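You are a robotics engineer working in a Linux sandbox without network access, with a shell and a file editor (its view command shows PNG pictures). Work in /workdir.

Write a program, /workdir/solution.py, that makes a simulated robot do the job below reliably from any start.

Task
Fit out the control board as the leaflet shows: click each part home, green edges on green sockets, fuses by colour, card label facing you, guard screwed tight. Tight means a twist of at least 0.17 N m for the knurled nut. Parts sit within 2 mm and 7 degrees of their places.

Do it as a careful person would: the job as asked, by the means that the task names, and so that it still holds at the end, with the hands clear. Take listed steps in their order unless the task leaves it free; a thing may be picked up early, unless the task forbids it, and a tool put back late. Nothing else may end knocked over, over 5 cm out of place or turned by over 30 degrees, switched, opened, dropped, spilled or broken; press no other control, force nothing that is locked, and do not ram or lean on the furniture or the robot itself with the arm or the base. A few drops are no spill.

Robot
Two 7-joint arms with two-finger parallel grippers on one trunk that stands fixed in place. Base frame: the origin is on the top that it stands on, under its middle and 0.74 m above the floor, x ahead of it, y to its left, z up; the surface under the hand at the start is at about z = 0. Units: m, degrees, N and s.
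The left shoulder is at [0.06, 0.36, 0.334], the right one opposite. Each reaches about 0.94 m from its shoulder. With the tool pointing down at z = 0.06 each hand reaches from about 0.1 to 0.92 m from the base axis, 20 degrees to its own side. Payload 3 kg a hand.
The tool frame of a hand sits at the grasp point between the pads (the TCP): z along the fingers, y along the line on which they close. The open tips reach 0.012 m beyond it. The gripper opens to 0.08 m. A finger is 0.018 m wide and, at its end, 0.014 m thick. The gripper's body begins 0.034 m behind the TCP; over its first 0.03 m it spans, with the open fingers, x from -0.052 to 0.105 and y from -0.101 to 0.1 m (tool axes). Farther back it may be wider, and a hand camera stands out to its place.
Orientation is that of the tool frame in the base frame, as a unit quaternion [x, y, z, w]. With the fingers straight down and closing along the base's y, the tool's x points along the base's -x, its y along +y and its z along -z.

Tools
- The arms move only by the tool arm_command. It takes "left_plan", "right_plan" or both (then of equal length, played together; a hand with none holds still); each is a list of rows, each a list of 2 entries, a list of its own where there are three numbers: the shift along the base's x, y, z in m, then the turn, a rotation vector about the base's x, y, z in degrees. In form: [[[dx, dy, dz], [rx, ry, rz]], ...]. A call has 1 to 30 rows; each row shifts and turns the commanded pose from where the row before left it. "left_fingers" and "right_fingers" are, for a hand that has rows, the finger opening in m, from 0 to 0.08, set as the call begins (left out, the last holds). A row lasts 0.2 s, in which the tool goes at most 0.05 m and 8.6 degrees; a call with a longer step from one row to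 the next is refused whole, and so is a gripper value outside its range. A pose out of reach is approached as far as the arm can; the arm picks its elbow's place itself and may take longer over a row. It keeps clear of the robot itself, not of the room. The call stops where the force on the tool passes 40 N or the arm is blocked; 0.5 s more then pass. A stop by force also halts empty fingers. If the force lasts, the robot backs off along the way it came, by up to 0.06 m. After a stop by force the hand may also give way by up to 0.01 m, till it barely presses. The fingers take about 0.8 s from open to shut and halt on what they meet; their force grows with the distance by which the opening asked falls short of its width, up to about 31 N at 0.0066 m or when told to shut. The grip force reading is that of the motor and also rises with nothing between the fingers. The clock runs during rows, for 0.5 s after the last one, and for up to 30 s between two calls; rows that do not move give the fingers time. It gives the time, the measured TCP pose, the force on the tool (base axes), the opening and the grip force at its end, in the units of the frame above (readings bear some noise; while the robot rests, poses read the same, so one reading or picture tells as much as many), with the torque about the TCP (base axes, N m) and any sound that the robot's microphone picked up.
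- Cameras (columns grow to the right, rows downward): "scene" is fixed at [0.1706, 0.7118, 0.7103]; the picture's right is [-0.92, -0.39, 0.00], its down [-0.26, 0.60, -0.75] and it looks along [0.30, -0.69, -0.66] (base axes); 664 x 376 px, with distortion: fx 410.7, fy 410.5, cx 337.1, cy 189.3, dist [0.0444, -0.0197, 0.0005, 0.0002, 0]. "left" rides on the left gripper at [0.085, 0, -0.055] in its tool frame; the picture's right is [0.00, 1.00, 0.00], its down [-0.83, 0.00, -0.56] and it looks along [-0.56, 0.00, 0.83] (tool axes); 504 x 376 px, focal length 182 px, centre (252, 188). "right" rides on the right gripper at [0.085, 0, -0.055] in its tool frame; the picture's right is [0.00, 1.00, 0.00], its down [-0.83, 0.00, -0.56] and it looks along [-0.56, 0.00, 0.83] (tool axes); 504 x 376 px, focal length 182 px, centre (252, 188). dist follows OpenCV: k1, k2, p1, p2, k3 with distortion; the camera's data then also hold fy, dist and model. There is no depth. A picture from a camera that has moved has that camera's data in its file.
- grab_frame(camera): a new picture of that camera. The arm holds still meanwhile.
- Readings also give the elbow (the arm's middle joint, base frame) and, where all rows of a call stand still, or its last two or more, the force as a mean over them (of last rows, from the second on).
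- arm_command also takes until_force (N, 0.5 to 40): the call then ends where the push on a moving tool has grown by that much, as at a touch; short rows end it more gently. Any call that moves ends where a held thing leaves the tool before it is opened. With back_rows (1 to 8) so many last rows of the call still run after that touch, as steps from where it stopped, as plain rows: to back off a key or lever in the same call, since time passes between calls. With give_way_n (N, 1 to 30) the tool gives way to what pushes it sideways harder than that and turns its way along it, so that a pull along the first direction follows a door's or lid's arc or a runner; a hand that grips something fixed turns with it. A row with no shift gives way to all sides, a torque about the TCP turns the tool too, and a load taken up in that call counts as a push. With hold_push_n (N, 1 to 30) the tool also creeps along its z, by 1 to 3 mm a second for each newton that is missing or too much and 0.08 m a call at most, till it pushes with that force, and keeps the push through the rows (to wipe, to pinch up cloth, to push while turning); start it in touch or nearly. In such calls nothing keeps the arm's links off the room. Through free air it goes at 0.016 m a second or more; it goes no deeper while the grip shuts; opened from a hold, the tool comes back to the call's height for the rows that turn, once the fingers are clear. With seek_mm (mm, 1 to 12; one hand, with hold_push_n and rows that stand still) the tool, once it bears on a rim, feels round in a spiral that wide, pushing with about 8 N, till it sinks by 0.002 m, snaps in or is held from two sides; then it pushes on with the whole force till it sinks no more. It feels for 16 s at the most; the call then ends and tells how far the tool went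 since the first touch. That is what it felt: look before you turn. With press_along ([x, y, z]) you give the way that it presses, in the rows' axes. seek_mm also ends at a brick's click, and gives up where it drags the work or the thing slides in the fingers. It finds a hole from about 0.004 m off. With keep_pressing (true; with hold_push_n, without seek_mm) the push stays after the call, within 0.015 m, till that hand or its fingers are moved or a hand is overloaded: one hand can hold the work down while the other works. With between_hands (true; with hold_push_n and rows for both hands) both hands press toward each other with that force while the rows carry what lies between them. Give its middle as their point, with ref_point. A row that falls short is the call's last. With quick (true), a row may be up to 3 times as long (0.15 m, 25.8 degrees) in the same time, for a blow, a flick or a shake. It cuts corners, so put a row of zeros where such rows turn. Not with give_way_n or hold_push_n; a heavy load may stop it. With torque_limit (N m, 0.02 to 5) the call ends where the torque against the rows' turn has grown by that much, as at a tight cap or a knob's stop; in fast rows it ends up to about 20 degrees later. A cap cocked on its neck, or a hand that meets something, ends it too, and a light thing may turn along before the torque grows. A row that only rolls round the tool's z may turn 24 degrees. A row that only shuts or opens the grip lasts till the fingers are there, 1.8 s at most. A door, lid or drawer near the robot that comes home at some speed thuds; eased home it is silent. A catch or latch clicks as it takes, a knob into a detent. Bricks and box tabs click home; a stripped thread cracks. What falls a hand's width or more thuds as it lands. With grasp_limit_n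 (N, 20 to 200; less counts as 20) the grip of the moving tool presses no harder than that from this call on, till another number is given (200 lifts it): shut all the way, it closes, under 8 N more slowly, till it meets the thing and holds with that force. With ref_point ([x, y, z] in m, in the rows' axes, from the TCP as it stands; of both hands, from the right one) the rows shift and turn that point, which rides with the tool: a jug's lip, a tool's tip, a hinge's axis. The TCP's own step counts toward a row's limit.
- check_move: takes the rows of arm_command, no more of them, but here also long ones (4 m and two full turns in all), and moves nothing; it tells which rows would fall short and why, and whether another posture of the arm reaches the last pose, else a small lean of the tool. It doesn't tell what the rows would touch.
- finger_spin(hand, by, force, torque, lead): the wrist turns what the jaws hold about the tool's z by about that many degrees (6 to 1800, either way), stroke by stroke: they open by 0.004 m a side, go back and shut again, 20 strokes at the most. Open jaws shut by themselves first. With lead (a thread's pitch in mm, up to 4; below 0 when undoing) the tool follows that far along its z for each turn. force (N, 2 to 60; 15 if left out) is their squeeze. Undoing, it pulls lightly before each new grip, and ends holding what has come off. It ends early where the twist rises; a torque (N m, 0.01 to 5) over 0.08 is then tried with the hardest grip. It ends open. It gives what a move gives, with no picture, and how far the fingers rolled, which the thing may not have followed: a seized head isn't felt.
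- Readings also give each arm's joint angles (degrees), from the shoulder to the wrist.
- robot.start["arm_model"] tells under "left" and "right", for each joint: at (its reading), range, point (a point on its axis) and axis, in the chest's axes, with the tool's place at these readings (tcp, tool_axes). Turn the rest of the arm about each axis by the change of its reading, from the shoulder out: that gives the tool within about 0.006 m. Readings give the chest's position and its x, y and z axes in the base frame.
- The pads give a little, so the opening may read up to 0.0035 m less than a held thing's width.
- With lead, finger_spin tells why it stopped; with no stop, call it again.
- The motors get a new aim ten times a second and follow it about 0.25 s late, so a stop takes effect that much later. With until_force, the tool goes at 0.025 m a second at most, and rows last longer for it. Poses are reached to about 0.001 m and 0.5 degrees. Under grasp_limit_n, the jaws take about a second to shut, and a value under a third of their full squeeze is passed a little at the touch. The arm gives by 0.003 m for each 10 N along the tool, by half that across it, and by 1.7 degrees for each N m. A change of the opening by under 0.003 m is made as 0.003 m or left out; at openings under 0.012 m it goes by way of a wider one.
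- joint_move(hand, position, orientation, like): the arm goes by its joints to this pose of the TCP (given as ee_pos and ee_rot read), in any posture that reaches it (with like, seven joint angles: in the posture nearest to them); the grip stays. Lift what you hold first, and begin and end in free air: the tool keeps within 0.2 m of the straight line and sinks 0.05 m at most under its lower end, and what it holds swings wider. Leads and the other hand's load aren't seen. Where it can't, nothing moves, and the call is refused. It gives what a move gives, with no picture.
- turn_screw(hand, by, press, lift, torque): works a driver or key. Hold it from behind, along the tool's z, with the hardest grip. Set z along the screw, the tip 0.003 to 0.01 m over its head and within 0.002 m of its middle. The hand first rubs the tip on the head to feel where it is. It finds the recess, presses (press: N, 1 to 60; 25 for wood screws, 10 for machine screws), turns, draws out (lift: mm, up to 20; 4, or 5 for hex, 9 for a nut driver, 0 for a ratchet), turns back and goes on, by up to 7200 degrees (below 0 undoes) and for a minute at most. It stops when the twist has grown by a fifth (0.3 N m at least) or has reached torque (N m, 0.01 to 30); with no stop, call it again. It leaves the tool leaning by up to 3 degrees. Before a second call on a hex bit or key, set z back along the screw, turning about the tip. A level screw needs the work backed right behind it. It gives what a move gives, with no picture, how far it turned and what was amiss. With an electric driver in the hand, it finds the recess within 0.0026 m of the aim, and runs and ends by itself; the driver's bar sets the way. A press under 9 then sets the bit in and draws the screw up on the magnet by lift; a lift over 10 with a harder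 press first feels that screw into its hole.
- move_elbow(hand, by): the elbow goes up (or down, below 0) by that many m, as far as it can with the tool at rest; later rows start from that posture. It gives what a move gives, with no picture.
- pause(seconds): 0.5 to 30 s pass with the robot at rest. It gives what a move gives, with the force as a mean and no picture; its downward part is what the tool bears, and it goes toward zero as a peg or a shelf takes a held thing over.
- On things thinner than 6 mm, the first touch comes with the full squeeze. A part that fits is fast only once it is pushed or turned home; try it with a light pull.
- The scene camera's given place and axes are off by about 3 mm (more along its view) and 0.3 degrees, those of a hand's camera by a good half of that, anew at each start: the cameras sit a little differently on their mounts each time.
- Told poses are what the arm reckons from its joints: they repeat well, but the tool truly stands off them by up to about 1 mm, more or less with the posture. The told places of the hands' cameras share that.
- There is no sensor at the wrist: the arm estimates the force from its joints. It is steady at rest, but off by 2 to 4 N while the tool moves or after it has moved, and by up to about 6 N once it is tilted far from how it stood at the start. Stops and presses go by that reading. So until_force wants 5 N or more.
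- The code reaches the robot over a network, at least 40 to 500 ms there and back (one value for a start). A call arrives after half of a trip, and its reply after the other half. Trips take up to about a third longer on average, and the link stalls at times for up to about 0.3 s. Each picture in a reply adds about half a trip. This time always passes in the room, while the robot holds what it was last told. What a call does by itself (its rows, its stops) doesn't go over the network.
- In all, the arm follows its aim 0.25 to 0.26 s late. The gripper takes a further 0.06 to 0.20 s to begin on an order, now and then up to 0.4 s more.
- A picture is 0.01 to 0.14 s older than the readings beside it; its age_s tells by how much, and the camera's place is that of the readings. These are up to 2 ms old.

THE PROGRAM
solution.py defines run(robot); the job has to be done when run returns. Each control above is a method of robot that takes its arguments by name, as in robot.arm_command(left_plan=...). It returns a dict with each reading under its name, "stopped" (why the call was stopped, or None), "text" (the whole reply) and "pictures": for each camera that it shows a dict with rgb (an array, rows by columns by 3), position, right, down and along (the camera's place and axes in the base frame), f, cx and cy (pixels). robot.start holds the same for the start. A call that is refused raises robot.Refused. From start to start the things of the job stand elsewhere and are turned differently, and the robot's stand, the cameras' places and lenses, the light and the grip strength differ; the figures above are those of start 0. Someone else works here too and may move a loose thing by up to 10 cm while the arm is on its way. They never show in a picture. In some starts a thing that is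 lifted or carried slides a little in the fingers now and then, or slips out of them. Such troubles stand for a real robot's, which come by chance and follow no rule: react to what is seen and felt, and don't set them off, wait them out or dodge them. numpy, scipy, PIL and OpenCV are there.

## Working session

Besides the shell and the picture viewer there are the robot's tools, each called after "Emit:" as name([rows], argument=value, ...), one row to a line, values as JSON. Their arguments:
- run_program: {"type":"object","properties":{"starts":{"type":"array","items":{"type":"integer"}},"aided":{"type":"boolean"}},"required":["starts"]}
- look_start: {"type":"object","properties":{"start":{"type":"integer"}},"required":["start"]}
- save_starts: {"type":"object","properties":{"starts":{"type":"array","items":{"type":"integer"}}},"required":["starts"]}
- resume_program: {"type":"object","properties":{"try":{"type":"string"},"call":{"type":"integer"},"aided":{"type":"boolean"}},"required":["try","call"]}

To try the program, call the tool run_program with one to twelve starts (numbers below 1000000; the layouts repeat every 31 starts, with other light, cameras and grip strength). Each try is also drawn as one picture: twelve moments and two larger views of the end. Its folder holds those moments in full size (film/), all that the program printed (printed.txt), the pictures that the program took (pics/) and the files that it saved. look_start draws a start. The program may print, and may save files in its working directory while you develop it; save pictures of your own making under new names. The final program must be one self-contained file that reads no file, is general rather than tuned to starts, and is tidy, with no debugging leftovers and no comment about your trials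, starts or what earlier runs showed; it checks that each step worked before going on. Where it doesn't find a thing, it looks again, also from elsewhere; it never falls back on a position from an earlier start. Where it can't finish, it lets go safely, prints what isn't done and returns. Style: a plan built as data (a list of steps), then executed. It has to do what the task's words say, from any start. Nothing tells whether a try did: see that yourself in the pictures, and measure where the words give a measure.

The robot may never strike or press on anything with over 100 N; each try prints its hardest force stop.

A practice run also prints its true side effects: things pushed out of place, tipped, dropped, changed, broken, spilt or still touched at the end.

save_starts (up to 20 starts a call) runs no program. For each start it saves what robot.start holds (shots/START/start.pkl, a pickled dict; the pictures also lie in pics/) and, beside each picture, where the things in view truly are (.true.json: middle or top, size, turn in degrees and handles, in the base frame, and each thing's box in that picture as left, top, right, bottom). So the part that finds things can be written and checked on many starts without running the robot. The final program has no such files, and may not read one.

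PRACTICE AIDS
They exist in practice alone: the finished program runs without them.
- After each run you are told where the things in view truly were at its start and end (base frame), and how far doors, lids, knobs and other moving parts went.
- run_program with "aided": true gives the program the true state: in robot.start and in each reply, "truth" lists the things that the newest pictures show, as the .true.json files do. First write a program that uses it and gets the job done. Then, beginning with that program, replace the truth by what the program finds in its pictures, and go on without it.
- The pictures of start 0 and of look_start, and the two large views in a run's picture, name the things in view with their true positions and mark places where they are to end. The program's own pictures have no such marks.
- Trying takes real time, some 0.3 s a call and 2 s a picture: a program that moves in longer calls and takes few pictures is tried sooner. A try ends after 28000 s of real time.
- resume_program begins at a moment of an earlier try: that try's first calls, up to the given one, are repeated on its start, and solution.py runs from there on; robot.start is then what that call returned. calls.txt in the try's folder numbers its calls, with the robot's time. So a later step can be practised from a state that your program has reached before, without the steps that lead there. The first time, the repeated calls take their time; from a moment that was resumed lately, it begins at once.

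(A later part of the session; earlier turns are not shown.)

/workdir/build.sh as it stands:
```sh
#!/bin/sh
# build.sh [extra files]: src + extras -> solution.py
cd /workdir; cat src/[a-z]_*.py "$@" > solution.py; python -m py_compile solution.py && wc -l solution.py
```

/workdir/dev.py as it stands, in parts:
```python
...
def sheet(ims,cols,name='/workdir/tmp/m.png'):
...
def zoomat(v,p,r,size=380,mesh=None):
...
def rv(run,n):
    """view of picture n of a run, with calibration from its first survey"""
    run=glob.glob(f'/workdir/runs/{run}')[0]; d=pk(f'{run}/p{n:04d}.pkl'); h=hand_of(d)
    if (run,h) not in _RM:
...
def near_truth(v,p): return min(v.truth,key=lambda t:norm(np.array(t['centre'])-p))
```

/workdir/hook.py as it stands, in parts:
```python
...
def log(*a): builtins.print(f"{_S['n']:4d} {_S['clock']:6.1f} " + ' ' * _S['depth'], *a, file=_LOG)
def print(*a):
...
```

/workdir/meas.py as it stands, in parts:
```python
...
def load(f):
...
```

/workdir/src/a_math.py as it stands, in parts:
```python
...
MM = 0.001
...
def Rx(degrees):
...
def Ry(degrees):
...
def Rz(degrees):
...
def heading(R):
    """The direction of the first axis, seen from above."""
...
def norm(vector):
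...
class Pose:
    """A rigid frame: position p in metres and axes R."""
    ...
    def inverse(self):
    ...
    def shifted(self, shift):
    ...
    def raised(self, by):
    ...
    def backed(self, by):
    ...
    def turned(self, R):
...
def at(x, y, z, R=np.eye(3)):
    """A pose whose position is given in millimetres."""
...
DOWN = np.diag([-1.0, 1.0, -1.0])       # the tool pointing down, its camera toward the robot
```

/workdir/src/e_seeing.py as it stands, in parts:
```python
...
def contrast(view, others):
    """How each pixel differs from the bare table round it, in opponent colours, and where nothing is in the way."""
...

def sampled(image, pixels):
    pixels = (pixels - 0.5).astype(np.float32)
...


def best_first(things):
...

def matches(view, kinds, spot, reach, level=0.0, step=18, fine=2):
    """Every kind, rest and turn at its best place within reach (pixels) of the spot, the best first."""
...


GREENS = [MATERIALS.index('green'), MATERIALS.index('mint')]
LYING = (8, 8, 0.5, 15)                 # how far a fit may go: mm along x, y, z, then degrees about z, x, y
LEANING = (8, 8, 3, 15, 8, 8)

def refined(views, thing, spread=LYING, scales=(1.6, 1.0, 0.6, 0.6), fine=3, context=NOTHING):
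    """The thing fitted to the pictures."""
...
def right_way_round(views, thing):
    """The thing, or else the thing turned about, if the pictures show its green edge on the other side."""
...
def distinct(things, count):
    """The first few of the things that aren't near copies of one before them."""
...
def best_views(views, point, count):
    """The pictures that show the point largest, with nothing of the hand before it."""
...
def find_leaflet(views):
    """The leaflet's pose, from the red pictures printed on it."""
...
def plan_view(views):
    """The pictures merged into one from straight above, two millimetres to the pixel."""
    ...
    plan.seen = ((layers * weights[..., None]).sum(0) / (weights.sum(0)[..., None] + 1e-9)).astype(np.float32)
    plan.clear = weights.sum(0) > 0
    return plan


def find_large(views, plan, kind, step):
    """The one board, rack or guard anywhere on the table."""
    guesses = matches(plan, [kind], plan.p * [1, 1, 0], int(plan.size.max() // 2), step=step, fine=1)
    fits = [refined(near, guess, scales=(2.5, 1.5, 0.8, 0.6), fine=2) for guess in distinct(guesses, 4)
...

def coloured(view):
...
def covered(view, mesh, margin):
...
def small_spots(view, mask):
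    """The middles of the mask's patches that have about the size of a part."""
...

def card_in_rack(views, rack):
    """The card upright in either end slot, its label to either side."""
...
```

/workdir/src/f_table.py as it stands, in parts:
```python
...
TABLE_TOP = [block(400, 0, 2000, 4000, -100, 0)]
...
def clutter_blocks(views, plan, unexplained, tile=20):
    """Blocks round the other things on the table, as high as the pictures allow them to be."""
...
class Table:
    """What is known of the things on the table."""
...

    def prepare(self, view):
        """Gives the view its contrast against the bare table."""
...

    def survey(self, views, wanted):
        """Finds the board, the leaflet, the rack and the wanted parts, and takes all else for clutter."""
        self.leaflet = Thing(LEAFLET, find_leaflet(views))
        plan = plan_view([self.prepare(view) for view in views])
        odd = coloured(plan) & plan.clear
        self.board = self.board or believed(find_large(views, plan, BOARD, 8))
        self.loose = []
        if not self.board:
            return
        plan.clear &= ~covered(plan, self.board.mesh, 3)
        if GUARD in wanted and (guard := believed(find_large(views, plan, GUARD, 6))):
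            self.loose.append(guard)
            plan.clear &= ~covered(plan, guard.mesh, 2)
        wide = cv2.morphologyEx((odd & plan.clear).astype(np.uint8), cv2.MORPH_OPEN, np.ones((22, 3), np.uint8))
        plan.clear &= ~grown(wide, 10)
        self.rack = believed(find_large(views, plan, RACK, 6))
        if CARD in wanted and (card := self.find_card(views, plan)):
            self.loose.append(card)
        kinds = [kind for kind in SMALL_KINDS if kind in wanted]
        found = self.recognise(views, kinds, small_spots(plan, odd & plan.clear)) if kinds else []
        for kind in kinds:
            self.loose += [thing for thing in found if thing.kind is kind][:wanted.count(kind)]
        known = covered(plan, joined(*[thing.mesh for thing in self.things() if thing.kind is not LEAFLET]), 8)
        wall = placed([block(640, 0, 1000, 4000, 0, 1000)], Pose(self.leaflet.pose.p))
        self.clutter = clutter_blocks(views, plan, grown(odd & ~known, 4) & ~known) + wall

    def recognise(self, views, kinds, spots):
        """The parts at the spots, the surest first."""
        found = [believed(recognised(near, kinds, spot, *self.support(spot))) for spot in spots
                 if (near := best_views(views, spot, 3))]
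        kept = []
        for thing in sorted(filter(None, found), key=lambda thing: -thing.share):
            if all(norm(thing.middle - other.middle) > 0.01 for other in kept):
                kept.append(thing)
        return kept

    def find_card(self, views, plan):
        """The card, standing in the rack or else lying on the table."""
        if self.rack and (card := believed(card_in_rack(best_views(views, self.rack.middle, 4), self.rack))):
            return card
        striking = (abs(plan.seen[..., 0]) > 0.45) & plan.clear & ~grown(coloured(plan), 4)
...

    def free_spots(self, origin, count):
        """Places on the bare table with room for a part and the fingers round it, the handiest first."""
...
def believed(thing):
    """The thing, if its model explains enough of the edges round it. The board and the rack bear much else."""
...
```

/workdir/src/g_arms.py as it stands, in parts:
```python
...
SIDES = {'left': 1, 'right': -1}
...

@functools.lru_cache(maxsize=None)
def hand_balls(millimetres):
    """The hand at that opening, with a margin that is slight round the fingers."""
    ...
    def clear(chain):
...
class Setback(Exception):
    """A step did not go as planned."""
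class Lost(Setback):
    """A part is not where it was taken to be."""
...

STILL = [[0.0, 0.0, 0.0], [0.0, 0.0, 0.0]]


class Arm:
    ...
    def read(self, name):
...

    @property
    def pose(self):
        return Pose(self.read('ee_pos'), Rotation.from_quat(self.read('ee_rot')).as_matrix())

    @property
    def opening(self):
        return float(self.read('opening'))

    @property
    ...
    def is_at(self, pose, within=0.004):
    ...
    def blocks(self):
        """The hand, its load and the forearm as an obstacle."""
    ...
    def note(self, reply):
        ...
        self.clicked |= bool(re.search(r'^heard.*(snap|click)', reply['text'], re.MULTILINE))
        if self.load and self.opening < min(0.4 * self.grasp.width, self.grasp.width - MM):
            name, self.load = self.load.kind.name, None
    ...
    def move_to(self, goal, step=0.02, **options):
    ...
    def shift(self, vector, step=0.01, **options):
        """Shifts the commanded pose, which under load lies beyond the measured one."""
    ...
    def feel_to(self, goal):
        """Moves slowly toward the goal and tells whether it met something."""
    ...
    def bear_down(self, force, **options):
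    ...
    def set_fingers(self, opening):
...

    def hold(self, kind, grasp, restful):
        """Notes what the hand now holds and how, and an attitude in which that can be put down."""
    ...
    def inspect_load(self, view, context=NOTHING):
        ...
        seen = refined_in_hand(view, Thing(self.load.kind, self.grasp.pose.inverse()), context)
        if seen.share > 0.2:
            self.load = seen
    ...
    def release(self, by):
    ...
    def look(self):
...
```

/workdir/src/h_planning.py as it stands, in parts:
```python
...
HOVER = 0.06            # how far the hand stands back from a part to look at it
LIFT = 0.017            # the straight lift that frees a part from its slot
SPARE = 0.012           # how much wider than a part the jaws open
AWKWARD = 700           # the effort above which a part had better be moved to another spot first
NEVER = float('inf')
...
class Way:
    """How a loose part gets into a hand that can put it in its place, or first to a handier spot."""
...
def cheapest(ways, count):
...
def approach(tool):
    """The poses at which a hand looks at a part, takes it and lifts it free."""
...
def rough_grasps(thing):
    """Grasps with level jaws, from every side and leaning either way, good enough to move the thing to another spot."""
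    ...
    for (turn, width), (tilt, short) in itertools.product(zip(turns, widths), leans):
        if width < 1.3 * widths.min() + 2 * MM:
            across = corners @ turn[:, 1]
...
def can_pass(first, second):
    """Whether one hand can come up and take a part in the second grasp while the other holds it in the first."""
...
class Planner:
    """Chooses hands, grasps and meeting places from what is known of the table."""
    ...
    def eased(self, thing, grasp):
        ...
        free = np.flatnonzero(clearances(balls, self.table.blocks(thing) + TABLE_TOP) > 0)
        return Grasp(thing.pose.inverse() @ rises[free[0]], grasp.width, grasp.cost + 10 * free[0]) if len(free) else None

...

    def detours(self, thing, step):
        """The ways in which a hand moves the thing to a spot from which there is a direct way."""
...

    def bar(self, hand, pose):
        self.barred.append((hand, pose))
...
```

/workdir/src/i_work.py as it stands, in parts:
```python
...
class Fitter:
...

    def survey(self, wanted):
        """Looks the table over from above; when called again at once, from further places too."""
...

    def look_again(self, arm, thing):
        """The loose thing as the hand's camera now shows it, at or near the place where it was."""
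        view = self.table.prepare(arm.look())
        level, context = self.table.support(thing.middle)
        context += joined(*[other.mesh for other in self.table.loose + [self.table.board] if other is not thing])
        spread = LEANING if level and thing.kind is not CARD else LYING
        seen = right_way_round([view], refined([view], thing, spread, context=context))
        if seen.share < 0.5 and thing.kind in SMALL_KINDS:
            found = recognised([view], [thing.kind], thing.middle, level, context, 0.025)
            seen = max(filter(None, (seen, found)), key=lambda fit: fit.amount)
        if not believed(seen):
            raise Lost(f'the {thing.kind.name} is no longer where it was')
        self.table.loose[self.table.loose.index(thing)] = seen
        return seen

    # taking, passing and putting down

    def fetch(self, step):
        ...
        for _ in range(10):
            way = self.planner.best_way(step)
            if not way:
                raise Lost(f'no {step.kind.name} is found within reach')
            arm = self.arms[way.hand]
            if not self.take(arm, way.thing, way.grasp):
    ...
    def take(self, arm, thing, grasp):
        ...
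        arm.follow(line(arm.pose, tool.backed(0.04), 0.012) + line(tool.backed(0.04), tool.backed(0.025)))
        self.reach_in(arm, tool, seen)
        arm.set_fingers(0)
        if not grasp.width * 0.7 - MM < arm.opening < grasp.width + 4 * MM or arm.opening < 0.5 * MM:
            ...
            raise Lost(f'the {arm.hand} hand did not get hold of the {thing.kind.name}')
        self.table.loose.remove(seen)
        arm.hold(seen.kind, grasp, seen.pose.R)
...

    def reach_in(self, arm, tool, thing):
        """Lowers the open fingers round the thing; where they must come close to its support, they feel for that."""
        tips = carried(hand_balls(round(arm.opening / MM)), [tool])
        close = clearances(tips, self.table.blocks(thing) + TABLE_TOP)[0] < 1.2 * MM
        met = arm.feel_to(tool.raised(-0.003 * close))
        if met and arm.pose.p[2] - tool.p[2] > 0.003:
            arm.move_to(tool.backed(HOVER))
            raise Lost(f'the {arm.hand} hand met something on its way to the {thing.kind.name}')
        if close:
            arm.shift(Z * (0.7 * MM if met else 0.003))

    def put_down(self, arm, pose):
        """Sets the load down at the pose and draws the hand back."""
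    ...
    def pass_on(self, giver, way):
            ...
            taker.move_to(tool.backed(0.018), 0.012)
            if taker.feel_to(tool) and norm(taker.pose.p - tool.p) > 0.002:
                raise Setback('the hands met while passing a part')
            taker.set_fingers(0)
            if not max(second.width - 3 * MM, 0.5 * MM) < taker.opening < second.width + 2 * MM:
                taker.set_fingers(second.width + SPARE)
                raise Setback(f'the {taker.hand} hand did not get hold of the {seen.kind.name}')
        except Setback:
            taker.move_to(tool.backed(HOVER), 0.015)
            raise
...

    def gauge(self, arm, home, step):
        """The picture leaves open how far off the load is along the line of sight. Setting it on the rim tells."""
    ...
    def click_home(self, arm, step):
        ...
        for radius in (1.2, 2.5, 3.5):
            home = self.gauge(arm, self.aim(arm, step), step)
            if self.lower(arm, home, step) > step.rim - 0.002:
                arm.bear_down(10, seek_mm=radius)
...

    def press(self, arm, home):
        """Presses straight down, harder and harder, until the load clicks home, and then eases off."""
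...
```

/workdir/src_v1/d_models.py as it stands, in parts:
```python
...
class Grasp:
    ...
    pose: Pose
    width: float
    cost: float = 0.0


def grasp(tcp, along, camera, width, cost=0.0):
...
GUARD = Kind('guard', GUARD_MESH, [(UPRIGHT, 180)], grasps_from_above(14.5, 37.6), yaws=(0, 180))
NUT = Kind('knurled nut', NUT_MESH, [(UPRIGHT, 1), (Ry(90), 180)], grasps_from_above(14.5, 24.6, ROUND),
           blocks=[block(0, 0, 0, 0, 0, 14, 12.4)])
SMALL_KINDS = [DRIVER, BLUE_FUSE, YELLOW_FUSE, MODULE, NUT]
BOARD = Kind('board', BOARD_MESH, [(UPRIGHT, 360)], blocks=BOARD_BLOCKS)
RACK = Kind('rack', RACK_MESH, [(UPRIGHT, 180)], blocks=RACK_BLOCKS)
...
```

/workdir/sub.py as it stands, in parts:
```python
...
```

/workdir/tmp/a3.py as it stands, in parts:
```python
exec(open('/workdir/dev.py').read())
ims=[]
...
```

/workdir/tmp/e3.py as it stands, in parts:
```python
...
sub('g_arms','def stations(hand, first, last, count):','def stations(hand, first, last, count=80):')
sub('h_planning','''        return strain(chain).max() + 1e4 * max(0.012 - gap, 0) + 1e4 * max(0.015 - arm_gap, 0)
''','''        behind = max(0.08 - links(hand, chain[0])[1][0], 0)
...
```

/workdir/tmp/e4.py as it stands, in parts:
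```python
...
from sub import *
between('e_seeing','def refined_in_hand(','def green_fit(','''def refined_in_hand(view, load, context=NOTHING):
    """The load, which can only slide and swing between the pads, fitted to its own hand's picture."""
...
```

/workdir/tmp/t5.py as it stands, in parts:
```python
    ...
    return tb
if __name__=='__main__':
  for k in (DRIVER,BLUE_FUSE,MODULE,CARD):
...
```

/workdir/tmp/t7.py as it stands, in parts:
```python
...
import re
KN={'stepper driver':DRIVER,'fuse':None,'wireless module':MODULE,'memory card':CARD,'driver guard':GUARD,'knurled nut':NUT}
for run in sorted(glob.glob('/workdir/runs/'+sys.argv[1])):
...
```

View /workdir/tmp/m.png

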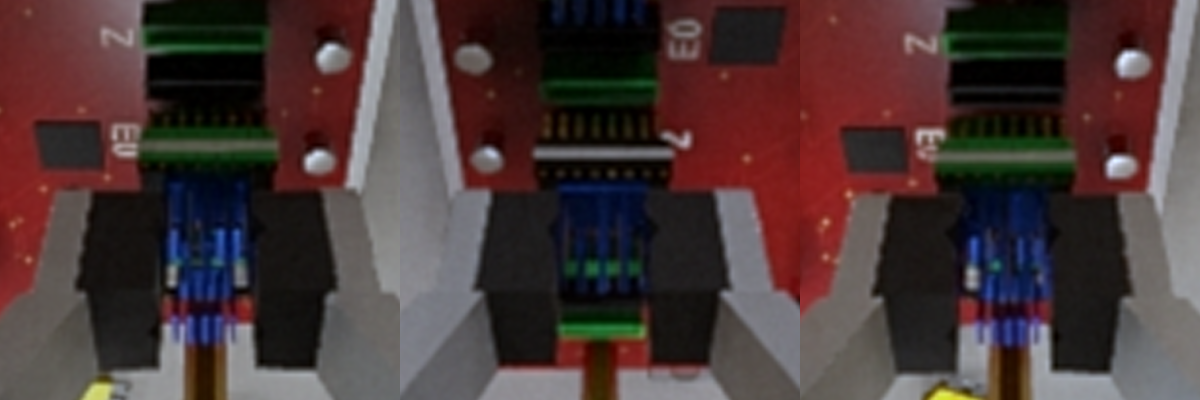

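```bash
cd /workdir && cat > tmp/t8.py <<'E'
# replay surveys: python tmp/t8.py RUNGLOB [first-call ...]
exec(open('/workdir/dev.py').read())
import re,os
def surveys(run):
    L=open(f'/workdir/runs/{run}/log.txt').read().split('\n'); out=[]; cur=None; step=0
    for l in L:
        m=re.search(r'carry_out (.*) \.$',l)
        if m: step=[s.name for s in PLAN].index(m.group(1))
        if re.search(r' survey \.',l): cur=dict(n=int(l.split()[0]),pics=[],step=step); out.append(cur)
        elif cur is not None and '. pic' in l: cur['pics'].append(int(l.split()[0]))
        elif ' found ' in l or 'PRINT' in l or 'fetch' in l: cur=None
    return [s for s in out if len(s['pics'])>3]
def replay(run,s,board=None):
    V=[rv(run,n) for n in s['pics']]; tb=Table(); tb.board=board
    if board: tb.seated=[Thing(st.kind,board.pose@st.seat) for st in PLAN[:s['step']]]
    tb.survey(V,[st.kind for st in PLAN[s['step']:]]); return tb,V
def compare(tb,V):
    T={tuple(t['centre']):t for v in V for t in v.truth if t['name'] in('stepper driver','fuse','wireless module','memory card','driver guard','knurled nut')}
    o=[]
    for c,t in T.items():
        if any(norm(x.middle-c)<0.012 for x in tb.seated): continue
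        m=[x for x in tb.loose if norm(x.middle-c)<0.006 and x.kind.name.split()[-1]==t['name'].split()[-1]]
        if not m: o.append(f"MISS {t['name']} {c} tilt {t.get('tilt')}")
        elif abs(np.degrees(np.arccos(m[0].pose.R[2,2].clip(-1,1)))-t.get('tilt',0))>12 and abs(np.degrees(np.arccos(-m[0].pose.R[2,2].clip(-1,1)))-t.get('tilt',0))>12: o.append(f"TILT {t['name']} {c} tilt {t.get('tilt')} got {m[0].pose.R[2].round(2)} s{m[0].share:.2f}")
    for x in tb.loose:
        if not any(norm(x.middle-c)<0.006 for c in T): o.append(f'FALSE {x.kind.name} {x.middle.round(3)} s{x.share:.2f}')
    return o
if __name__=='__main__':
  for run in map(os.path.basename,sorted(glob.glob('/workdir/runs/'+sys.argv[1]))):
    board=None; last=None
    for s in surveys(run):
        key=(s['step'],len(s['pics']))
        if board and (key==last and len(s['pics'])>8 or len(sys.argv)>2 and str(s['n']) not in sys.argv[2:]): continue
        last=key; t=time.time(); tb,V=replay(run,s,board); board=tb.board
        print(run[-2:],s['n'],'step',s['step'],len(V),compare(tb,V),'t%.0f'%(time.time()-t),flush=True)
E
export OMP_NUM_THREADS=1; (timeout 560 python tmp/t8.py '025_start[36][15]' > tmp/o1.txt 2>&1 &) ; timeout 560 python tmp/t8.py '025_start[46][05]' > tmp/o2.txt 2>&1; sleep 5; cat tmp/o1.txt tmp/o2.txt | cut -c1-250
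```

```text
31 2 step 0 8 [] t52
31 279 step 5 16 [] t22
35 2 step 0 8 [] t49
35 326 step 4 16 [] t43
61 2 step 0 8 [] t43
61 163 step 2 16 ['MISS fuse (0.104, -0.112, 0.005) tilt 87', 'FALSE blue fuse [ 0.1   -0.108  0.002] s0.45'] t36
61 271 step 3 16 ['MISS stepper driver (0.283, 0.367, 0.008) tilt 105', 'MISS fuse (0.104, -0.112, 0.005) tilt 87', 'FALSE blue fuse [ 0.099 -0.107  0.002] s0.44'] t38
61 401 step 4 16 ['MISS fuse (0.104, -0.112, 0.005) tilt 87', 'FALSE blue fuse [ 0.1   -0.108  0.002] s0.45'] t31
61 518 step 5 16 ['MISS fuse (0.104, -0.112, 0.005) tilt 87', 'FALSE blue fuse [ 0.1   -0.107  0.002] s0.46'] t23
40 2 step 0 8 [] t41
45 2 step 0 8 ['MISS fuse (0.264, -0.11, 0.002) tilt 87'] t53
45 95 step 1 16 [] t53
45 282 step 2 16 [] t45
45 571 step 4 16 [] t45
60 2 step 0 8 [] t45
60 42 step 0 16 [] t46
60 231 step 1 16 [] t40
60 428 step 3 16 [] t36
60 657 step 5 16 ['MISS fuse (0.399, -0.07, 0.002) tilt 87'] t22
60 709 step 5 8 ['MISS fuse (0.399, -0.07, 0.002) tilt 87'] t16
60 749 step 5 8 ['MISS fuse (0.399, -0.07, 0.002) tilt 87'] t16
60 787 step 5 8 ['MISS fuse (0.399, -0.07, 0.002) tilt 87'] t17
60 827 step 5 8 ['MISS fuse (0.399, -0.07, 0.002) tilt 87'] t17
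```

```bash
cd /workdir && cat > tmp/a5.py <<'E'
exec(open('/workdir/tmp/t8.py').read().split("if __name__")[0])
ims=[]
for run,n,c in (('025_start61',163,(0.104,-0.112,0.005)),('025_start60',657,(0.399,-0.07,0.002)),('025_start45',2,(0.264,-0.11,0.002)),('025_start61',271,(0.283,0.367,0.008))):
    s=next(s for s in surveys(run) if s['n']==n); V=[rv(run,k) for k in s['pics']]
    for v in V: v.clear=np.ones(v.image.shape[:2],bool); v.clear[225:]=False
    for v in best_views(V,np.array(c),4): ims.append(zoomat(v,c,0.04,250))
    while len(ims)%4: ims.append(ims[-1]*0)
sheet(ims,4)
E
OMP_NUM_THREADS=1 python tmp/a5.py
```

```text
(1000, 1000, 3)
```

View /workdir/tmp/m.png

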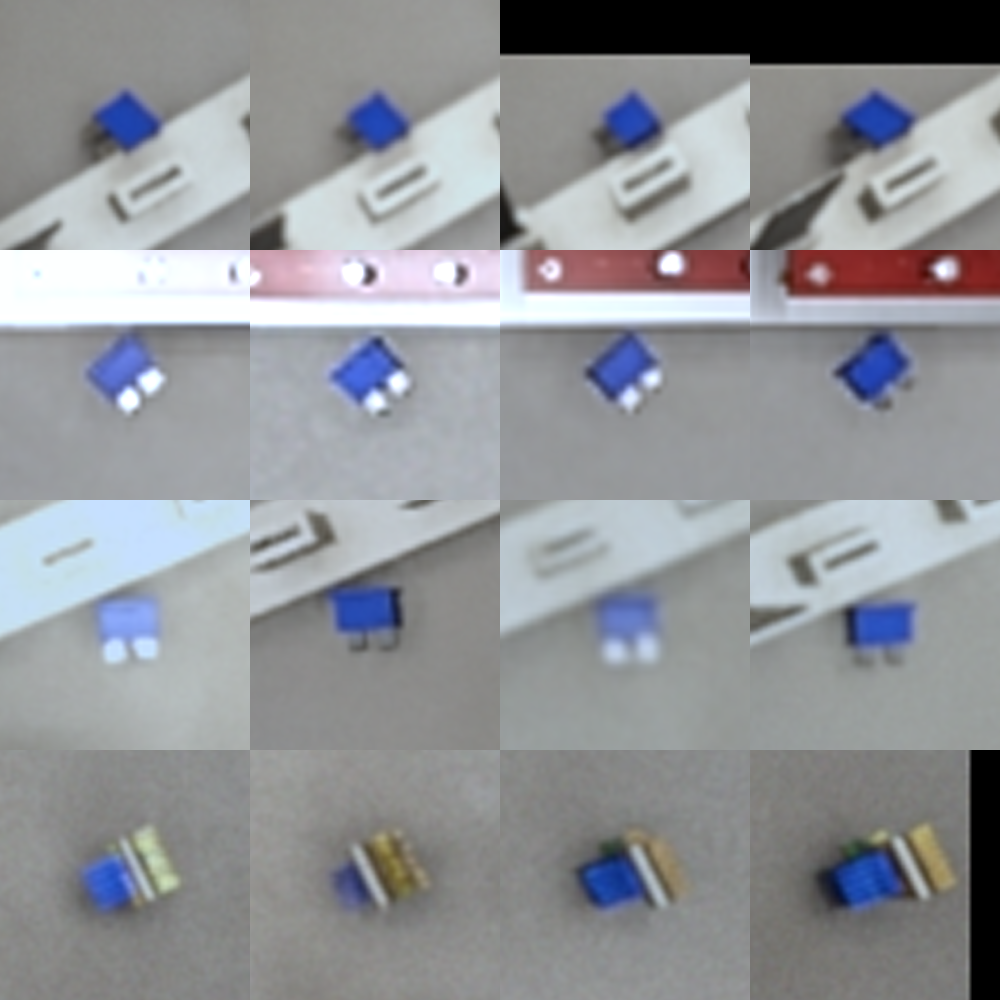

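```bash
cd /workdir && cat > tmp/a6.py <<'E'
exec(open('/workdir/tmp/t8.py').read().split("if __name__")[0])
run='025_start35'; S=surveys(run); V=[rv(run,n) for n in S[0]['pics']]; tb=Table(); tb.survey(V,[GUARD])
tb,V=replay(run,S[1],tb.board); th=[t for t in tb.loose if t.kind is DRIVER][0]; print(th.middle,th.pose.R,th.share,tb.leaflet.pose.p,heading(tb.leaflet.pose.R),tb.board.pose.p,near_truth(V[1],th.middle))
print([(t.kind.name[:4],t.middle.round(3)) for t in tb.loose if norm(t.middle-th.middle)<0.08])
pl=Planner(tb); G=list(rough_grasps(th)); E=list(filter(None,(pl.eased(th,g) for g in G))); print(len(G),len(E))
for g in E[:12]:
    ps=approach(th.pose@g.pose); print(ps[2].R[:,2].round(2),ps[2].R[:,0].round(2),clearances(carried(hand_balls(round((g.width+SPARE)/MM)),ps),tb.blocks(th)),[round(min(pl.taking(h,th,g),9999)) for h in SIDES])
w=pl.best_way(PLAN[4]); print(w and w.cost)
E
cat > tmp/a7.py <<'E'
exec(open('/workdir/tmp/t8.py').read().split("if __name__")[0])
run='025_start61'; S=surveys(run); V=[rv(run,n) for n in S[0]['pics']]; tb=Table(); tb.survey(V,[GUARD])
_r=recognised
def recognised(views,kinds,spot,*a):
    r=_r(views,kinds,spot,*a); print(spot.round(3),r and (r.kind.name,r.middle.round(3),r.pose.R[2].round(2),round(r.share,2))); return r
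tb,V=replay(run,[s for s in S if s['n']==271][0],tb.board)
E
export OMP_NUM_THREADS=1; (python tmp/a7.py > tmp/o1.txt 2>&1 &) ; python tmp/a6.py; sleep 8; cat tmp/o1.txt
```

```text
[0.401 0.097 0.011] [[-0.956 -0.076  0.284]
 [-0.294  0.247 -0.923]
 [ 0.    -0.966 -0.259]] 0.7769907 [ 0.529  0.189 -0.   ] -0.7500000000000001 [0.244 0.09  0.   ] {'name': 'stepper driver', 'centre': [0.401, 0.096, 0.01], 'size': [0.015, 0.02, 0.024], 'yaw': -162.0, 'tilt': 107, 'foot_top_z': [-0.003, 0.023]}
[('step', array([0.401, 0.097, 0.011])), ('knur', array([0.37 , 0.124, 0.008]))]
42 0
None
[ 0.033 -0.546  0.007] ('wireless module', array([ 0.042, -0.554,  0.006]), array([ 0.,  0., -1.]), np.float32(0.25))
[0.09  0.241 0.007] ('wireless module', array([0.106, 0.236, 0.007]), array([0., 0., 1.]), np.float32(0.65))
[ 0.103 -0.11   0.007] ('blue fuse', array([ 0.099, -0.107,  0.002]), array([0.  , 1.  , 0.05]), np.float32(0.44))
[0.113 0.237 0.007] ('wireless module', array([0.107, 0.237, 0.007]), array([0., 0., 1.]), np.float32(0.72))
[0.214 0.038 0.007] ('yellow fuse', array([0.214, 0.042, 0.003]), array([0.  , 1.  , 0.05]), np.float32(0.81))
[ 0.236 -0.282  0.007] ('knurled nut', array([ 0.236, -0.281,  0.005]), array([0., 0., 1.]), np.float32(0.9))
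[ 0.258 -0.077  0.007] ('knurled nut', array([ 0.259, -0.076,  0.005]), array([0., 0., 1.]), np.float32(0.84))
[0.283 0.367 0.007] ('blue fuse', array([0.284, 0.366, 0.002]), array([0.  , 1.  , 0.05]), np.float32(0.29))
[ 0.42  -0.581  0.007] ('wireless module', array([ 0.428, -0.57 ,  0.006]), array([ 0.,  0., -1.]), np.float32(0.14))
[0.433 0.225 0.007] ('stepper driver', array([0.434, 0.22 , 0.008]), array([ 0.97,  0.  , -0.26]), np.float32(0.85))
[0.439 0.212 0.007] ('stepper driver', array([0.434, 0.219, 0.007]), array([ 0.97,  0.  , -0.26]), np.float32(0.83))
[ 0.512 -0.575  0.007] ('wireless module', array([ 0.51 , -0.57 ,  0.007]), array([ 0.,  0., -1.]), np.float32(0.11))
```

```bash
cd /workdir && cat > tmp/e5.py <<'E'
import sys; sys.path.insert(0,'/workdir')
from sub import *
# ---- seeing
sub('e_seeing','''def sampled(image, pixels):''','''def discount(view, known):
    """Notes what lies behind any small part in the picture, and takes what that accounts for off its contrast."""
    labels = view.render(known, view.whole)
    colours = np.zeros((labels.max() + 1, 3), np.float32)
    for label in np.unique(labels[view.clear & (labels > 0)]):
        colours[label] = np.median(view.seen[view.clear & (labels == label)], 0)
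    view.behind, kernel = colours[labels], np.ones((3, 3), np.uint8)
    view.odd = view.seen - view.seen.clip(cv2.erode(view.behind, kernel), cv2.dilate(view.behind, kernel))


def sampled(image, pixels):''')
between('e_seeing','def matches(','GREENS =','''def matches(view, kind, spot, reach, level=0.0, step=18, fine=2):
    """Every rest and turn of the kind at its best place within reach of the spot, the best first."""
    width, reach = np.array([0.007, reach]) * view.f / norm(view.p - spot)
    reach = int(reach) + 1
    odd = (view.odd - blurred(view.odd, width)) * view.clear[..., None]
    odd = cv2.copyMakeBorder(odd, reach, reach, reach, reach, cv2.BORDER_CONSTANT)
    found = []
    for rest, period in kind.rests:
        for yaw in range(0, period, step):
            thing = Thing(kind, kind.lying(Rz(yaw) @ rest, spot, level))
            mesh, middle = thing.mesh, thing.middle
            low, high = window = view.window(mesh, int(1.5 * width))
            if (high - low).min() < 5:
                continue
            colours = (expected_colours(mesh) - 1) @ OPPONENT.T - view.behind[low[1]:high[1], low[0]:high[0]].mean((0, 1))
            colours[0] = 0
            template = shrunk(np.take(colours, view.render(mesh, window, fine), axis=0), fine)
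            template = blurred(template, LENS_BLUR) - blurred(template, width)
            around = odd[low[1]:high[1] + 2 * reach, low[0]:high[0] + 2 * reach]
            _, overlap, _, place = cv2.minMaxLoc(cv2.matchTemplate(around, template, cv2.TM_CCORR))
            energy = float((template ** 2).sum()) + 1e-6
            gain = np.clip(overlap / energy, 0.5, 1.2)
            moved = view.point_at(view.project(middle) + np.array(place) - reach, middle[2])
            found.append(Thing(kind, thing.pose.shifted(moved - middle), amount=gain * (2 * overlap - gain * energy)))
    return best_first(found)


''')
sub('e_seeing','LEANING = (8, 8, 3, 15, 8, 8)','LEANING = (8, 8, 4, 15, 12, 12)')
sub('e_seeing',"    plan.clear = weights.sum(0) > 0\n","    plan.clear = weights.sum(0) > 0\n    discount(plan, NOTHING)\n")
sub('e_seeing',"matches(plan, [kind], plan.p * [1, 1, 0], int(plan.size.max() // 2), step=step, fine=1)","matches(plan, kind, plan.p * [1, 1, 0], 0.64, step=step, fine=1)")
between('e_seeing','def recognised(','def card_in_rack(','''def lying_or_leaning(views, thing, context):
    """The thing fitted to the pictures, with another tilt and height only if that explains them much better."""
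    lying = refined(views, thing, LYING, (0.8, 0.6), context=context)
    leaning = refined(views, lying, LEANING, (1.2, 0.8, 0.8, 0.6), context=context)
    return leaning if leaning.amount > 1.1 * lying.amount else lying


def recognised(views, kinds, spot, levels, context, reach=0.012):
    """What lies at the spot, and how: pairs of pictures suggest poses, until all of them bear one out."""
    fits = []
    for first in range(0, len(views), 2):
        pair, rough = views[first:first + 2], []
        for kind, level in itertools.product(kinds, levels):
            found = [distinct(matches(view, kind, spot, reach, level), 4) for view in pair]
            rough += [refined(pair, guess, LEANING if level else LYING, (1.2, 0.8), 2, context)
                      for guess in distinct(itertools.chain(*zip(*found)), 3 if len(kinds) > 1 else 5)]
        fits += [refined(views, fit, LYING, (0.8, 0.6, 0.6), 3, context) for fit in distinct(best_first(rough), 3)]
        if any(fit.share > 0.6 for fit in fits):
            break
    return right_way_round(views, best_first(fits)[0]) if fits else None


''')
# ---- models
sub('d_models',"""NUT = Kind('knurled nut', NUT_MESH, [(UPRIGHT, 1), (Ry(90), 180)], grasps_from_above(14.5, 24.6, ROUND),
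           blocks=[block(0, 0, 0, 0, 0, 14, 12.4)])""","""NUT = Kind(
    'knurled nut', NUT_MESH, [(UPRIGHT, 1), (Rx(180), 1), (Ry(90), 360)], grasps_from_above(14.5, 24.6, ROUND),
    grasps_from_beside(X, 8, 5, 24.6, 30) + grasps_from_below(X, 0, 24.6) + grasps_from_below(Y, 0, 24.6),
    blocks=[block(0, 0, 0, 0, 0, 14, 12.4)])""")
sub('d_models','''    width: float
    cost: float = 0.0
''','''    width: float
    cost: float = 0.0
    slack: float = 0.0          # how much narrower it may get as it turns square to the pads
''')
# ---- table
between('f_table','    def prepare(','    def survey(','''    def context(self, without=None):
        return joined(*[thing.mesh for thing in self.things(without) if thing.kind is not LEAFLET])

    def prepare(self, view, without=None):
        """Gives the view its contrast against the bare table and against the known things on it."""
        view.seen, view.clear = contrast(view, STAND_MESH + self.leaflet.mesh)
        discount(view, self.context(without))
        return view

    def gap(self, spot, *things):
        """How far the spot is from the things, seen from above."""
        return clearances(np.array([[[*spot[:2], 0, 0]]]), [b for thing in things if thing for b in thing.blocks])[0]

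    def steadied(self, views, thing, without=None):
        """The thing; or if it is close enough to the board or the rack for that, the thing as it may lean there."""
        if thing and self.gap(thing.middle, self.board, self.rack) < 0.014:
            return lying_or_leaning(views, thing, self.context(without))
        return thing

''')
between('f_table','    def survey(','    def free_spots(','''    def survey(self, views, wanted):
        """Finds the board, the leaflet, the rack and the wanted parts, and takes all else for clutter."""
        self.leaflet, self.rack, self.loose = Thing(LEAFLET, find_leaflet(views)), None, []
        plan = plan_view([self.prepare(view) for view in views])
        odd = coloured(plan) & plan.clear
        self.board = self.board or believed(find_large(views, plan, BOARD, 8))
        if not self.board:
            return
        plan.clear &= ~covered(plan, self.board.mesh, 2)
        if GUARD in wanted and (guard := believed(find_large(views, plan, GUARD, 6))):
            self.loose.append(self.steadied(best_views(views, guard.middle, 3), guard))
            plan.clear &= ~covered(plan, guard.mesh, 2)
        wide = cv2.morphologyEx((odd & plan.clear).astype(np.uint8), cv2.MORPH_OPEN, np.ones((22, 3), np.uint8))
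        plan.clear &= ~grown(wide, 10)
        self.rack = believed(find_large(views, plan, RACK, 6))
        for view in views:
            discount(view, self.context())
        if CARD in wanted:
            self.keep(self.find_card(views, plan), wanted)
        if kinds := [kind for kind in SMALL_KINDS if kind in wanted]:
            self.keep(self.recognise(views, kinds, small_spots(plan, odd & plan.clear)), wanted)
        if not any(thing.kind is wanted[0] for thing in self.loose):
            self.keep(self.search_board(views, wanted[0]), wanted)
        known = covered(plan, self.context(), 8)
        wall = placed([block(640, 0, 1000, 4000, 0, 1000)], Pose(self.leaflet.pose.p))
        self.clutter = clutter_blocks(views, plan, grown(odd & ~known, 4) & ~known) + wall

    def keep(self, things, wanted):
        """Takes the surest of the things for the wanted parts."""
        for thing in sorted(filter(believed, things), key=lambda thing: -thing.share):
            needed = wanted.count(thing.kind) > sum(other.kind is thing.kind for other in self.loose)
            if needed and all(norm(thing.middle - other.middle) > 0.01 for other in self.loose + self.seated):
                self.loose.append(thing)

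    def recognise(self, views, kinds, spots):
        for spot in spots:
            near, level = best_views(views, spot, 4), RACK_FLOOR * MM * (self.gap(spot, self.rack) == 0)
            yield self.steadied(near, recognised(near, kinds, spot, [level], self.context()))

    def find_card(self, views, plan):
        """The card, standing in the rack, or else whatever on the table might be it."""
        if self.rack and believed(card := card_in_rack(best_views(views, self.rack.middle, 4), self.rack)):
            return [card]
        striking = (abs(plan.seen[..., 0]) > 0.35) & plan.clear & ~grown(coloured(plan), 4)
        striking &= ~covered(plan, self.rack.mesh if self.rack else NOTHING, 2)
        return self.recognise(views, [CARD], small_spots(plan, striking))

    def search_board(self, views, kind):
        """What might be a part of the kind that has fallen onto the board."""
        levels = np.array([SOCKET_TOP, POST_TOP] if kind is GUARD else [PCB_TOP, SOCKET_TOP]) * MM
        for x, y in itertools.product((-62, 6), (-80, 0, 80)):
            spot = self.board.pose @ at(x, y, SOCKET_TOP).p
            near = best_views(views, spot, 4)
            yield self.steadied(near, recognised(near, [kind], spot, levels, self.context(), 0.045))

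''')
# ---- planner
between('h_planning','        if width < 1.3 * widths.min()','@functools.lru_cache','''        if width < 0.06:
            across = corners @ turn[:, 1]
            middle = thing.middle + turn @ (short * MM, across.min() + width / 2 - thing.middle @ turn[:, 1], 0)
            tool = Pose(middle, turn @ Ry(tilt) @ DOWN).backed(7 * MM)
            hand = carried(hand_balls(30), [tool])[0]
            tool = tool.raised(max(0, corners[:, 2].min() - (hand[:, 2] - hand[:, 3]).min()))
            on_pins = 900 * (turn[:, 1] @ R[:, 2]) ** 4 * (thing.kind in (DRIVER, MODULE, BLUE_FUSE, YELLOW_FUSE))
            cost = 3 * abs(tilt) + 20 * short + 15 * (width - widths.min()) / MM + on_pins
            yield Grasp(thing.pose.inverse() @ tool, width, cost, width - widths.min())


''')
sub('h_planning',"        return Grasp(thing.pose.inverse() @ rises[free[0]], grasp.width, grasp.cost + 10 * free[0]) if len(free) else None",
"        return replace(grasp, pose=thing.pose.inverse() @ rises[free[0]], cost=grasp.cost + 10 * free[0]) if len(free) else None")
between('h_planning','    def detours(','    def bar(','''    def moves(self, thing):
        """The ways in which a hand moves the thing to a free spot."""
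        eased = list(filter(None, (self.eased(thing, grasp) for grasp in rough_grasps(thing))))
        first = [way for hand in SIDES
                 for way in cheapest([Way(self.taking(hand, thing, grasp), thing, hand, grasp) for grasp in eased], 3)]
        return [replace(way, cost=way.cost + self.putting(way.hand, pose, way.grasp), aside=pose)
                for pose in self.free_poses(thing, 8) for way in first]

    def detours(self, thing, step):
        """The ways in which a hand moves the thing to a spot from which there is a direct way."""
        onward = {}
        for way in cheapest(self.moves(thing), 150):
            key = tuple(way.aside.p) if thing.kind is NUT else way.aside
            if key not in onward:
                onward[key] = min((w.cost for w in self.direct_ways(Thing(thing.kind, way.aside), step)), default=NEVER)
            yield replace(way, cost=way.cost + onward[key] + 150)

    def best_way(self, step):
        """The easiest way to get a loose part of the step's kind to its place, or else to clear its neighbour away."""
        things = [thing for thing in self.table.loose if thing.kind is step.kind]
        ways = cheapest([way for thing in things for way in self.direct_ways(thing, step)], 1)
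        if not ways or (ways[0].cost > AWKWARD and step.kind is not CARD):
            for thing in [way.thing for way in ways] or things:
                ways += cheapest(self.detours(thing, step), 1)
        if not ways:
            neighbours = [other for other in self.table.loose if other.kind is not CARD and other not in things
                          and any(self.table.gap(thing.middle, other) < 0.03 for thing in things)]
            ways = [way for other in neighbours for way in self.moves(other)]
        return next(iter(cheapest(ways, 1)), None)

''')
sub('h_planning',"AWKWARD = 700 ","AWKWARD = 450 ")
# ---- arms
sub('g_arms',"if self.load and self.opening < min(0.4 * self.grasp.width, self.grasp.width - MM):","if self.load and ('left the tool' in (reply['stopped'] or '') or self.opening < 0.5 * MM):")
sub('g_arms',"if seen.share > 0.2:","if seen.share > 0.1:")
sub('g_arms','''    def hold(self, kind''','''    def pinch(self, grasp):
        """Shuts the jaws and tells whether they hold something as wide as the grasp has it; if not, they open again."""
        self.set_fingers(0)
        if max(grasp.width - grasp.slack - 3.5 * MM, 0.5 * MM) < self.opening < grasp.width + 3 * MM:
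            return True
        self.set_fingers(grasp.width + SPARE)
        return False

    def hold(self, kind''')
sub('h_planning',"SPARE = 0.012           # how much wider than a part the jaws open\n","")
sub('g_arms',"STILL = [[0.0, 0.0, 0.0], [0.0, 0.0, 0.0]]\n","STILL = [[0.0, 0.0, 0.0], [0.0, 0.0, 0.0]]\nSPARE = 0.012           # how much wider than a part the jaws open\n")
# ---- work
between('i_work','    def look_again(','    # taking, passing','''    def look_again(self, arm, thing):
        """The loose thing as the hand's camera now shows it, at or near the place where it was."""
        views, context = [self.table.prepare(arm.look(), thing)], self.table.context(thing)
        fits = [right_way_round(views, refined(views, thing, context=context))]
        if fits[0].share < 0.55 or thing.kind is NUT:
            fits.append(recognised(views, [thing.kind], thing.middle, [thing.level], context, 0.025))
        seen = max(filter(None, fits), key=lambda fit: fit.merit * (1.05 if fit is fits[0] else 1))
        if not believed(seen):
            raise Lost(f'the {thing.kind.name} is no longer where it was')
        self.table.loose[self.table.loose.index(thing)] = seen
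        return seen

''')
sub('d_models','''    @property
    def merit(self):''','''    @property
    def level(self):
        """How high above the table it rests."""
        lowest = (self.pose @ self.kind.corners)[:, 2].min()
        return lowest if lowest > 2 * MM else 0.0

    @property
    def merit(self):''')
between('i_work','        self.reach_in(arm, tool, seen)\n','        self.table.loose.remove(seen)','''        if not (self.reach_in(arm, tool, seen) and arm.pinch(grasp)):
            self.planner.bar(arm.hand, tool)
            arm.move_to(tool.backed(HOVER))
            raise Lost(f'the {arm.hand} hand did not get hold of the {thing.kind.name}')
''')
between('i_work','    def reach_in(','    def put_down(','''    def reach_in(self, arm, tool, thing):
        """Lowers the open fingers round the thing, feeling for its support if that is close. Tells if they got there."""
        tips = carried(hand_balls(round(arm.opening / MM)), [tool])
        close = clearances(tips, self.table.blocks(thing) + TABLE_TOP)[0] < 1.2 * MM
        met = arm.feel_to(tool.raised(-0.003 * close))
        if close:
            arm.shift(Z * (0.7 * MM if met else 0.003))
        return arm.is_at(tool)

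''')
between('i_work','            if taker.feel_to(tool) and','        except Setback:\n            taker','''            taker.feel_to(tool)
            if not (taker.is_at(tool, 0.0025) and taker.pinch(second)):
                self.planner.bar(taker.hand, tool)
                raise Setback(f'the {taker.hand} hand did not get hold of the {seen.kind.name}')
''')
between('i_work','    def gauge(','    def press(','''    def gauge(self, arm, step):
        """Like aim, whose picture leaves open how far off the load is along the line of sight: setting it on the rim tells."""
        home = self.aim(arm, step)
        self.lower(arm, (home @ arm.load.pose).turned(Rz(step.skew)) @ arm.load.pose.inverse(), step)
        touched = arm.pose.p[2] - step.rim
        if abs(touched - home.p[2]) > 0.002:
            arm.shift(Z * 0.01, 0.005)
            home = self.aim(arm, step)
        sight = home.R @ (CAMERA.p - arm.load.pose.p)
        return home.shifted(sight * np.clip(touched - home.p[2], -0.004, 0.004) / sight[2])

    def leave(self, arm, step):
        """Lets go of the seated load and lifts the hand off."""
        self.table.seated.append(Thing(step.kind, self.table.board.pose @ step.seat))
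        arm.release(0.008)
        arm.shift(Z * 0.05, 0.015)

    def click_home(self, arm, step):
        arm.clicked = False
        for radius in (1.2, 2.5, 3.5):
            home = self.gauge(arm, step)
            if self.lower(arm, home, step) > step.rim - MM:
                arm.bear_down(10, seek_mm=radius)
            if arm.pose.p[2] - home.p[2] < step.rim - MM and self.press(arm, home):
                return self.leave(arm, step)
            arm.shift(Z * 0.02, 0.005)
        raise Setback(f'the {step.kind.name} does not click home')

''')
sub('i_work',"home = self.gauge(arm, self.aim(arm, step), step)\n            self.lower","home = self.gauge(arm, step)\n            self.lower")
sub('i_work','''            way = self.planner.best_way(step)
            if not way:
''','''            way = self.planner.best_way(step)
            if not way:
                self.planner.barred.clear()
''')
E
python tmp/e5.py && ./build.sh hook.py && python - <<'E'
exec(open('/workdir/dev.py').read())
print([[int(can_pass(a,b)) for b in NUT.fitting[:12]] for a in NUT.passing])
E
export OMP_NUM_THREADS=1; (timeout 560 python tmp/t8.py '025_start61' 163 271 > tmp/o1.txt 2>&1; python tmp/a6.py | tail -1 >> tmp/o1.txt) & timeout 560 python tmp/t8.py '025_start[46][05]' 657 > tmp/o2.txt 2>&1; wait; cat tmp/o1.txt tmp/o2.txt | cut -c1-250
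```

```text
1996 solution.py
[[0, 0, 0, 0, 0, 1, 1, 1, 0, 0, 0, 0], [0, 0, 0, 0, 0, 1, 1, 1, 0, 0, 0, 0], [1, 1, 1, 1, 0, 0, 0, 0, 0, 1, 1, 1], [1, 1, 1, 1, 0, 0, 0, 0, 0, 1, 1, 1], [0, 0, 0, 1, 1, 1, 1, 1, 1, 1, 0, 0], [0, 0, 0, 1, 1, 1, 1, 1, 1, 1, 0, 0]]
61 2 step 0 8 [] t66
61 163 step 2 16 [] t55
61 271 step 3 16 [] t66
776.6456313900745
40 2 step 0 8 [] t52
45 2 step 0 8 ['MISS fuse (0.264, -0.11, 0.002) tilt 87'] t82
60 2 step 0 8 [] t59
60 657 step 5 16 ['MISS fuse (0.399, -0.07, 0.002) tilt 87', 'FALSE blue fuse [0.265 0.073 0.023] s0.46'] t48
```

```bash
cd /workdir && cat > tmp/a7.py <<'E'
exec(open('/workdir/tmp/t8.py').read().split("if __name__")[0])
run=sys.argv[1]; S=surveys(run); s=[s for s in S if s['n']==int(sys.argv[2])][0]; c=np.array(eval(sys.argv[3])); board=None
if s is not S[0]: V=[rv(run,n) for n in S[0]['pics']]; tb=Table(); tb.survey(V,[GUARD]); board=tb.board; print('board',board.pose.p)
_r=recognised; _s=small_spots; ims=[]
def recognised(views,kinds,spot,*a):
    if norm(spot-c)>0.03 and len(a)<3: return None
    r=_r(views,kinds,spot,*a); print(spot.round(3),r and (r.kind.name,r.middle.round(3),r.pose.R[2].round(2),round(r.share,2),round(r.amount,1)))
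    if r and r.share>0.3 or len(a)<3: ims.extend(zoomat(v,r.middle,0.03,240,r.mesh) for v in views)
    return r
def small_spots(plan,mask):
    u,v=plan.project(c).astype(int); sl=np.s_[v-30:v+30,u-30:u+30]
    ims.extend(cv2.resize(x,(240,240),interpolation=0) for x in (u8(plan.seen[sl]@np.linalg.inv(OPPONENT.T)+1),u8(np.dstack([mask[sl],plan.clear[sl],coloured(plan)[sl]])*1.5)))
    return _s(plan,mask)
tb,V=replay(run,s,board); sheet(ims,4,sys.argv[4])
E
export OMP_NUM_THREADS=1; python tmp/a7.py 025_start45 2 "(0.264,-0.11,0.002)" tmp/m1.png > tmp/o1.txt 2>&1 & python tmp/a7.py 025_start60 657 "(0.399,-0.07,0.002)" tmp/m2.png; wait; cat tmp/o1.txt; python -c "
import cv2,numpy as np
cv2.imwrite('/workdir/tmp/m.png',np.vstack([cv2.imread('/workdir/tmp/m%d.png'%i) for i in (1,2)]))"
```

```text
board [ 0.343 -0.009 -0.   ]
[ 0.391 -0.072  0.007] None
[ 0.282 -0.089  0.023] ('blue fuse', array([ 0.268, -0.119,  0.023]), array([-0.99,  0.11,  0.07]), np.float32(0.25), np.float32(1.7))
[ 0.281 -0.009  0.023] None
[0.281 0.071 0.023] ('blue fuse', array([0.265, 0.073, 0.023]), array([-0.98,  0.21,  0.05]), np.float32(0.46), np.float32(20.2))
[ 0.35  -0.089  0.023] ('blue fuse', array([ 0.327, -0.07 ,  0.032]), array([-1.  , -0.01, -0.06]), np.float32(0.13), np.float32(0.9))
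[ 0.349 -0.009  0.023] ('blue fuse', array([ 0.325, -0.033,  0.022]), array([-0.99, -0.13, -0.01]), np.float32(0.12), np.float32(0.7))
[0.349 0.071 0.023] None
(480, 960, 3)
[0.28  0.06  0.024] ('stepper driver', array([0.262, 0.054, 0.025]), array([-0.02,  0.08,  1.  ]), np.float32(0.2), np.float32(5.7))
[0.281 0.14  0.024] ('stepper driver', array([0.262, 0.135, 0.03 ]), array([ 0.95,  0.04, -0.3 ]), np.float32(0.08), np.float32(2.6))
[0.281 0.22  0.024] ('stepper driver', array([0.27 , 0.179, 0.025]), array([ 0.07,  0.01, -1.  ]), np.float32(0.19), np.float32(2.2))
[0.348 0.06  0.024] ('stepper driver', array([0.322, 0.092, 0.024]), array([-0.  ,  0.97, -0.22]), np.float32(0.16), np.float32(3.8))
[0.349 0.14  0.024] ('stepper driver', array([0.313, 0.172, 0.03 ]), array([ 0.96,  0.01, -0.27]), np.float32(0.28), np.float32(8.4))
[0.349 0.22  0.024] ('stepper driver', array([0.319, 0.202, 0.035]), array([0.12, 0.03, 0.99]), np.float32(0.18), np.float32(3.8))
(240, 960, 3)
```

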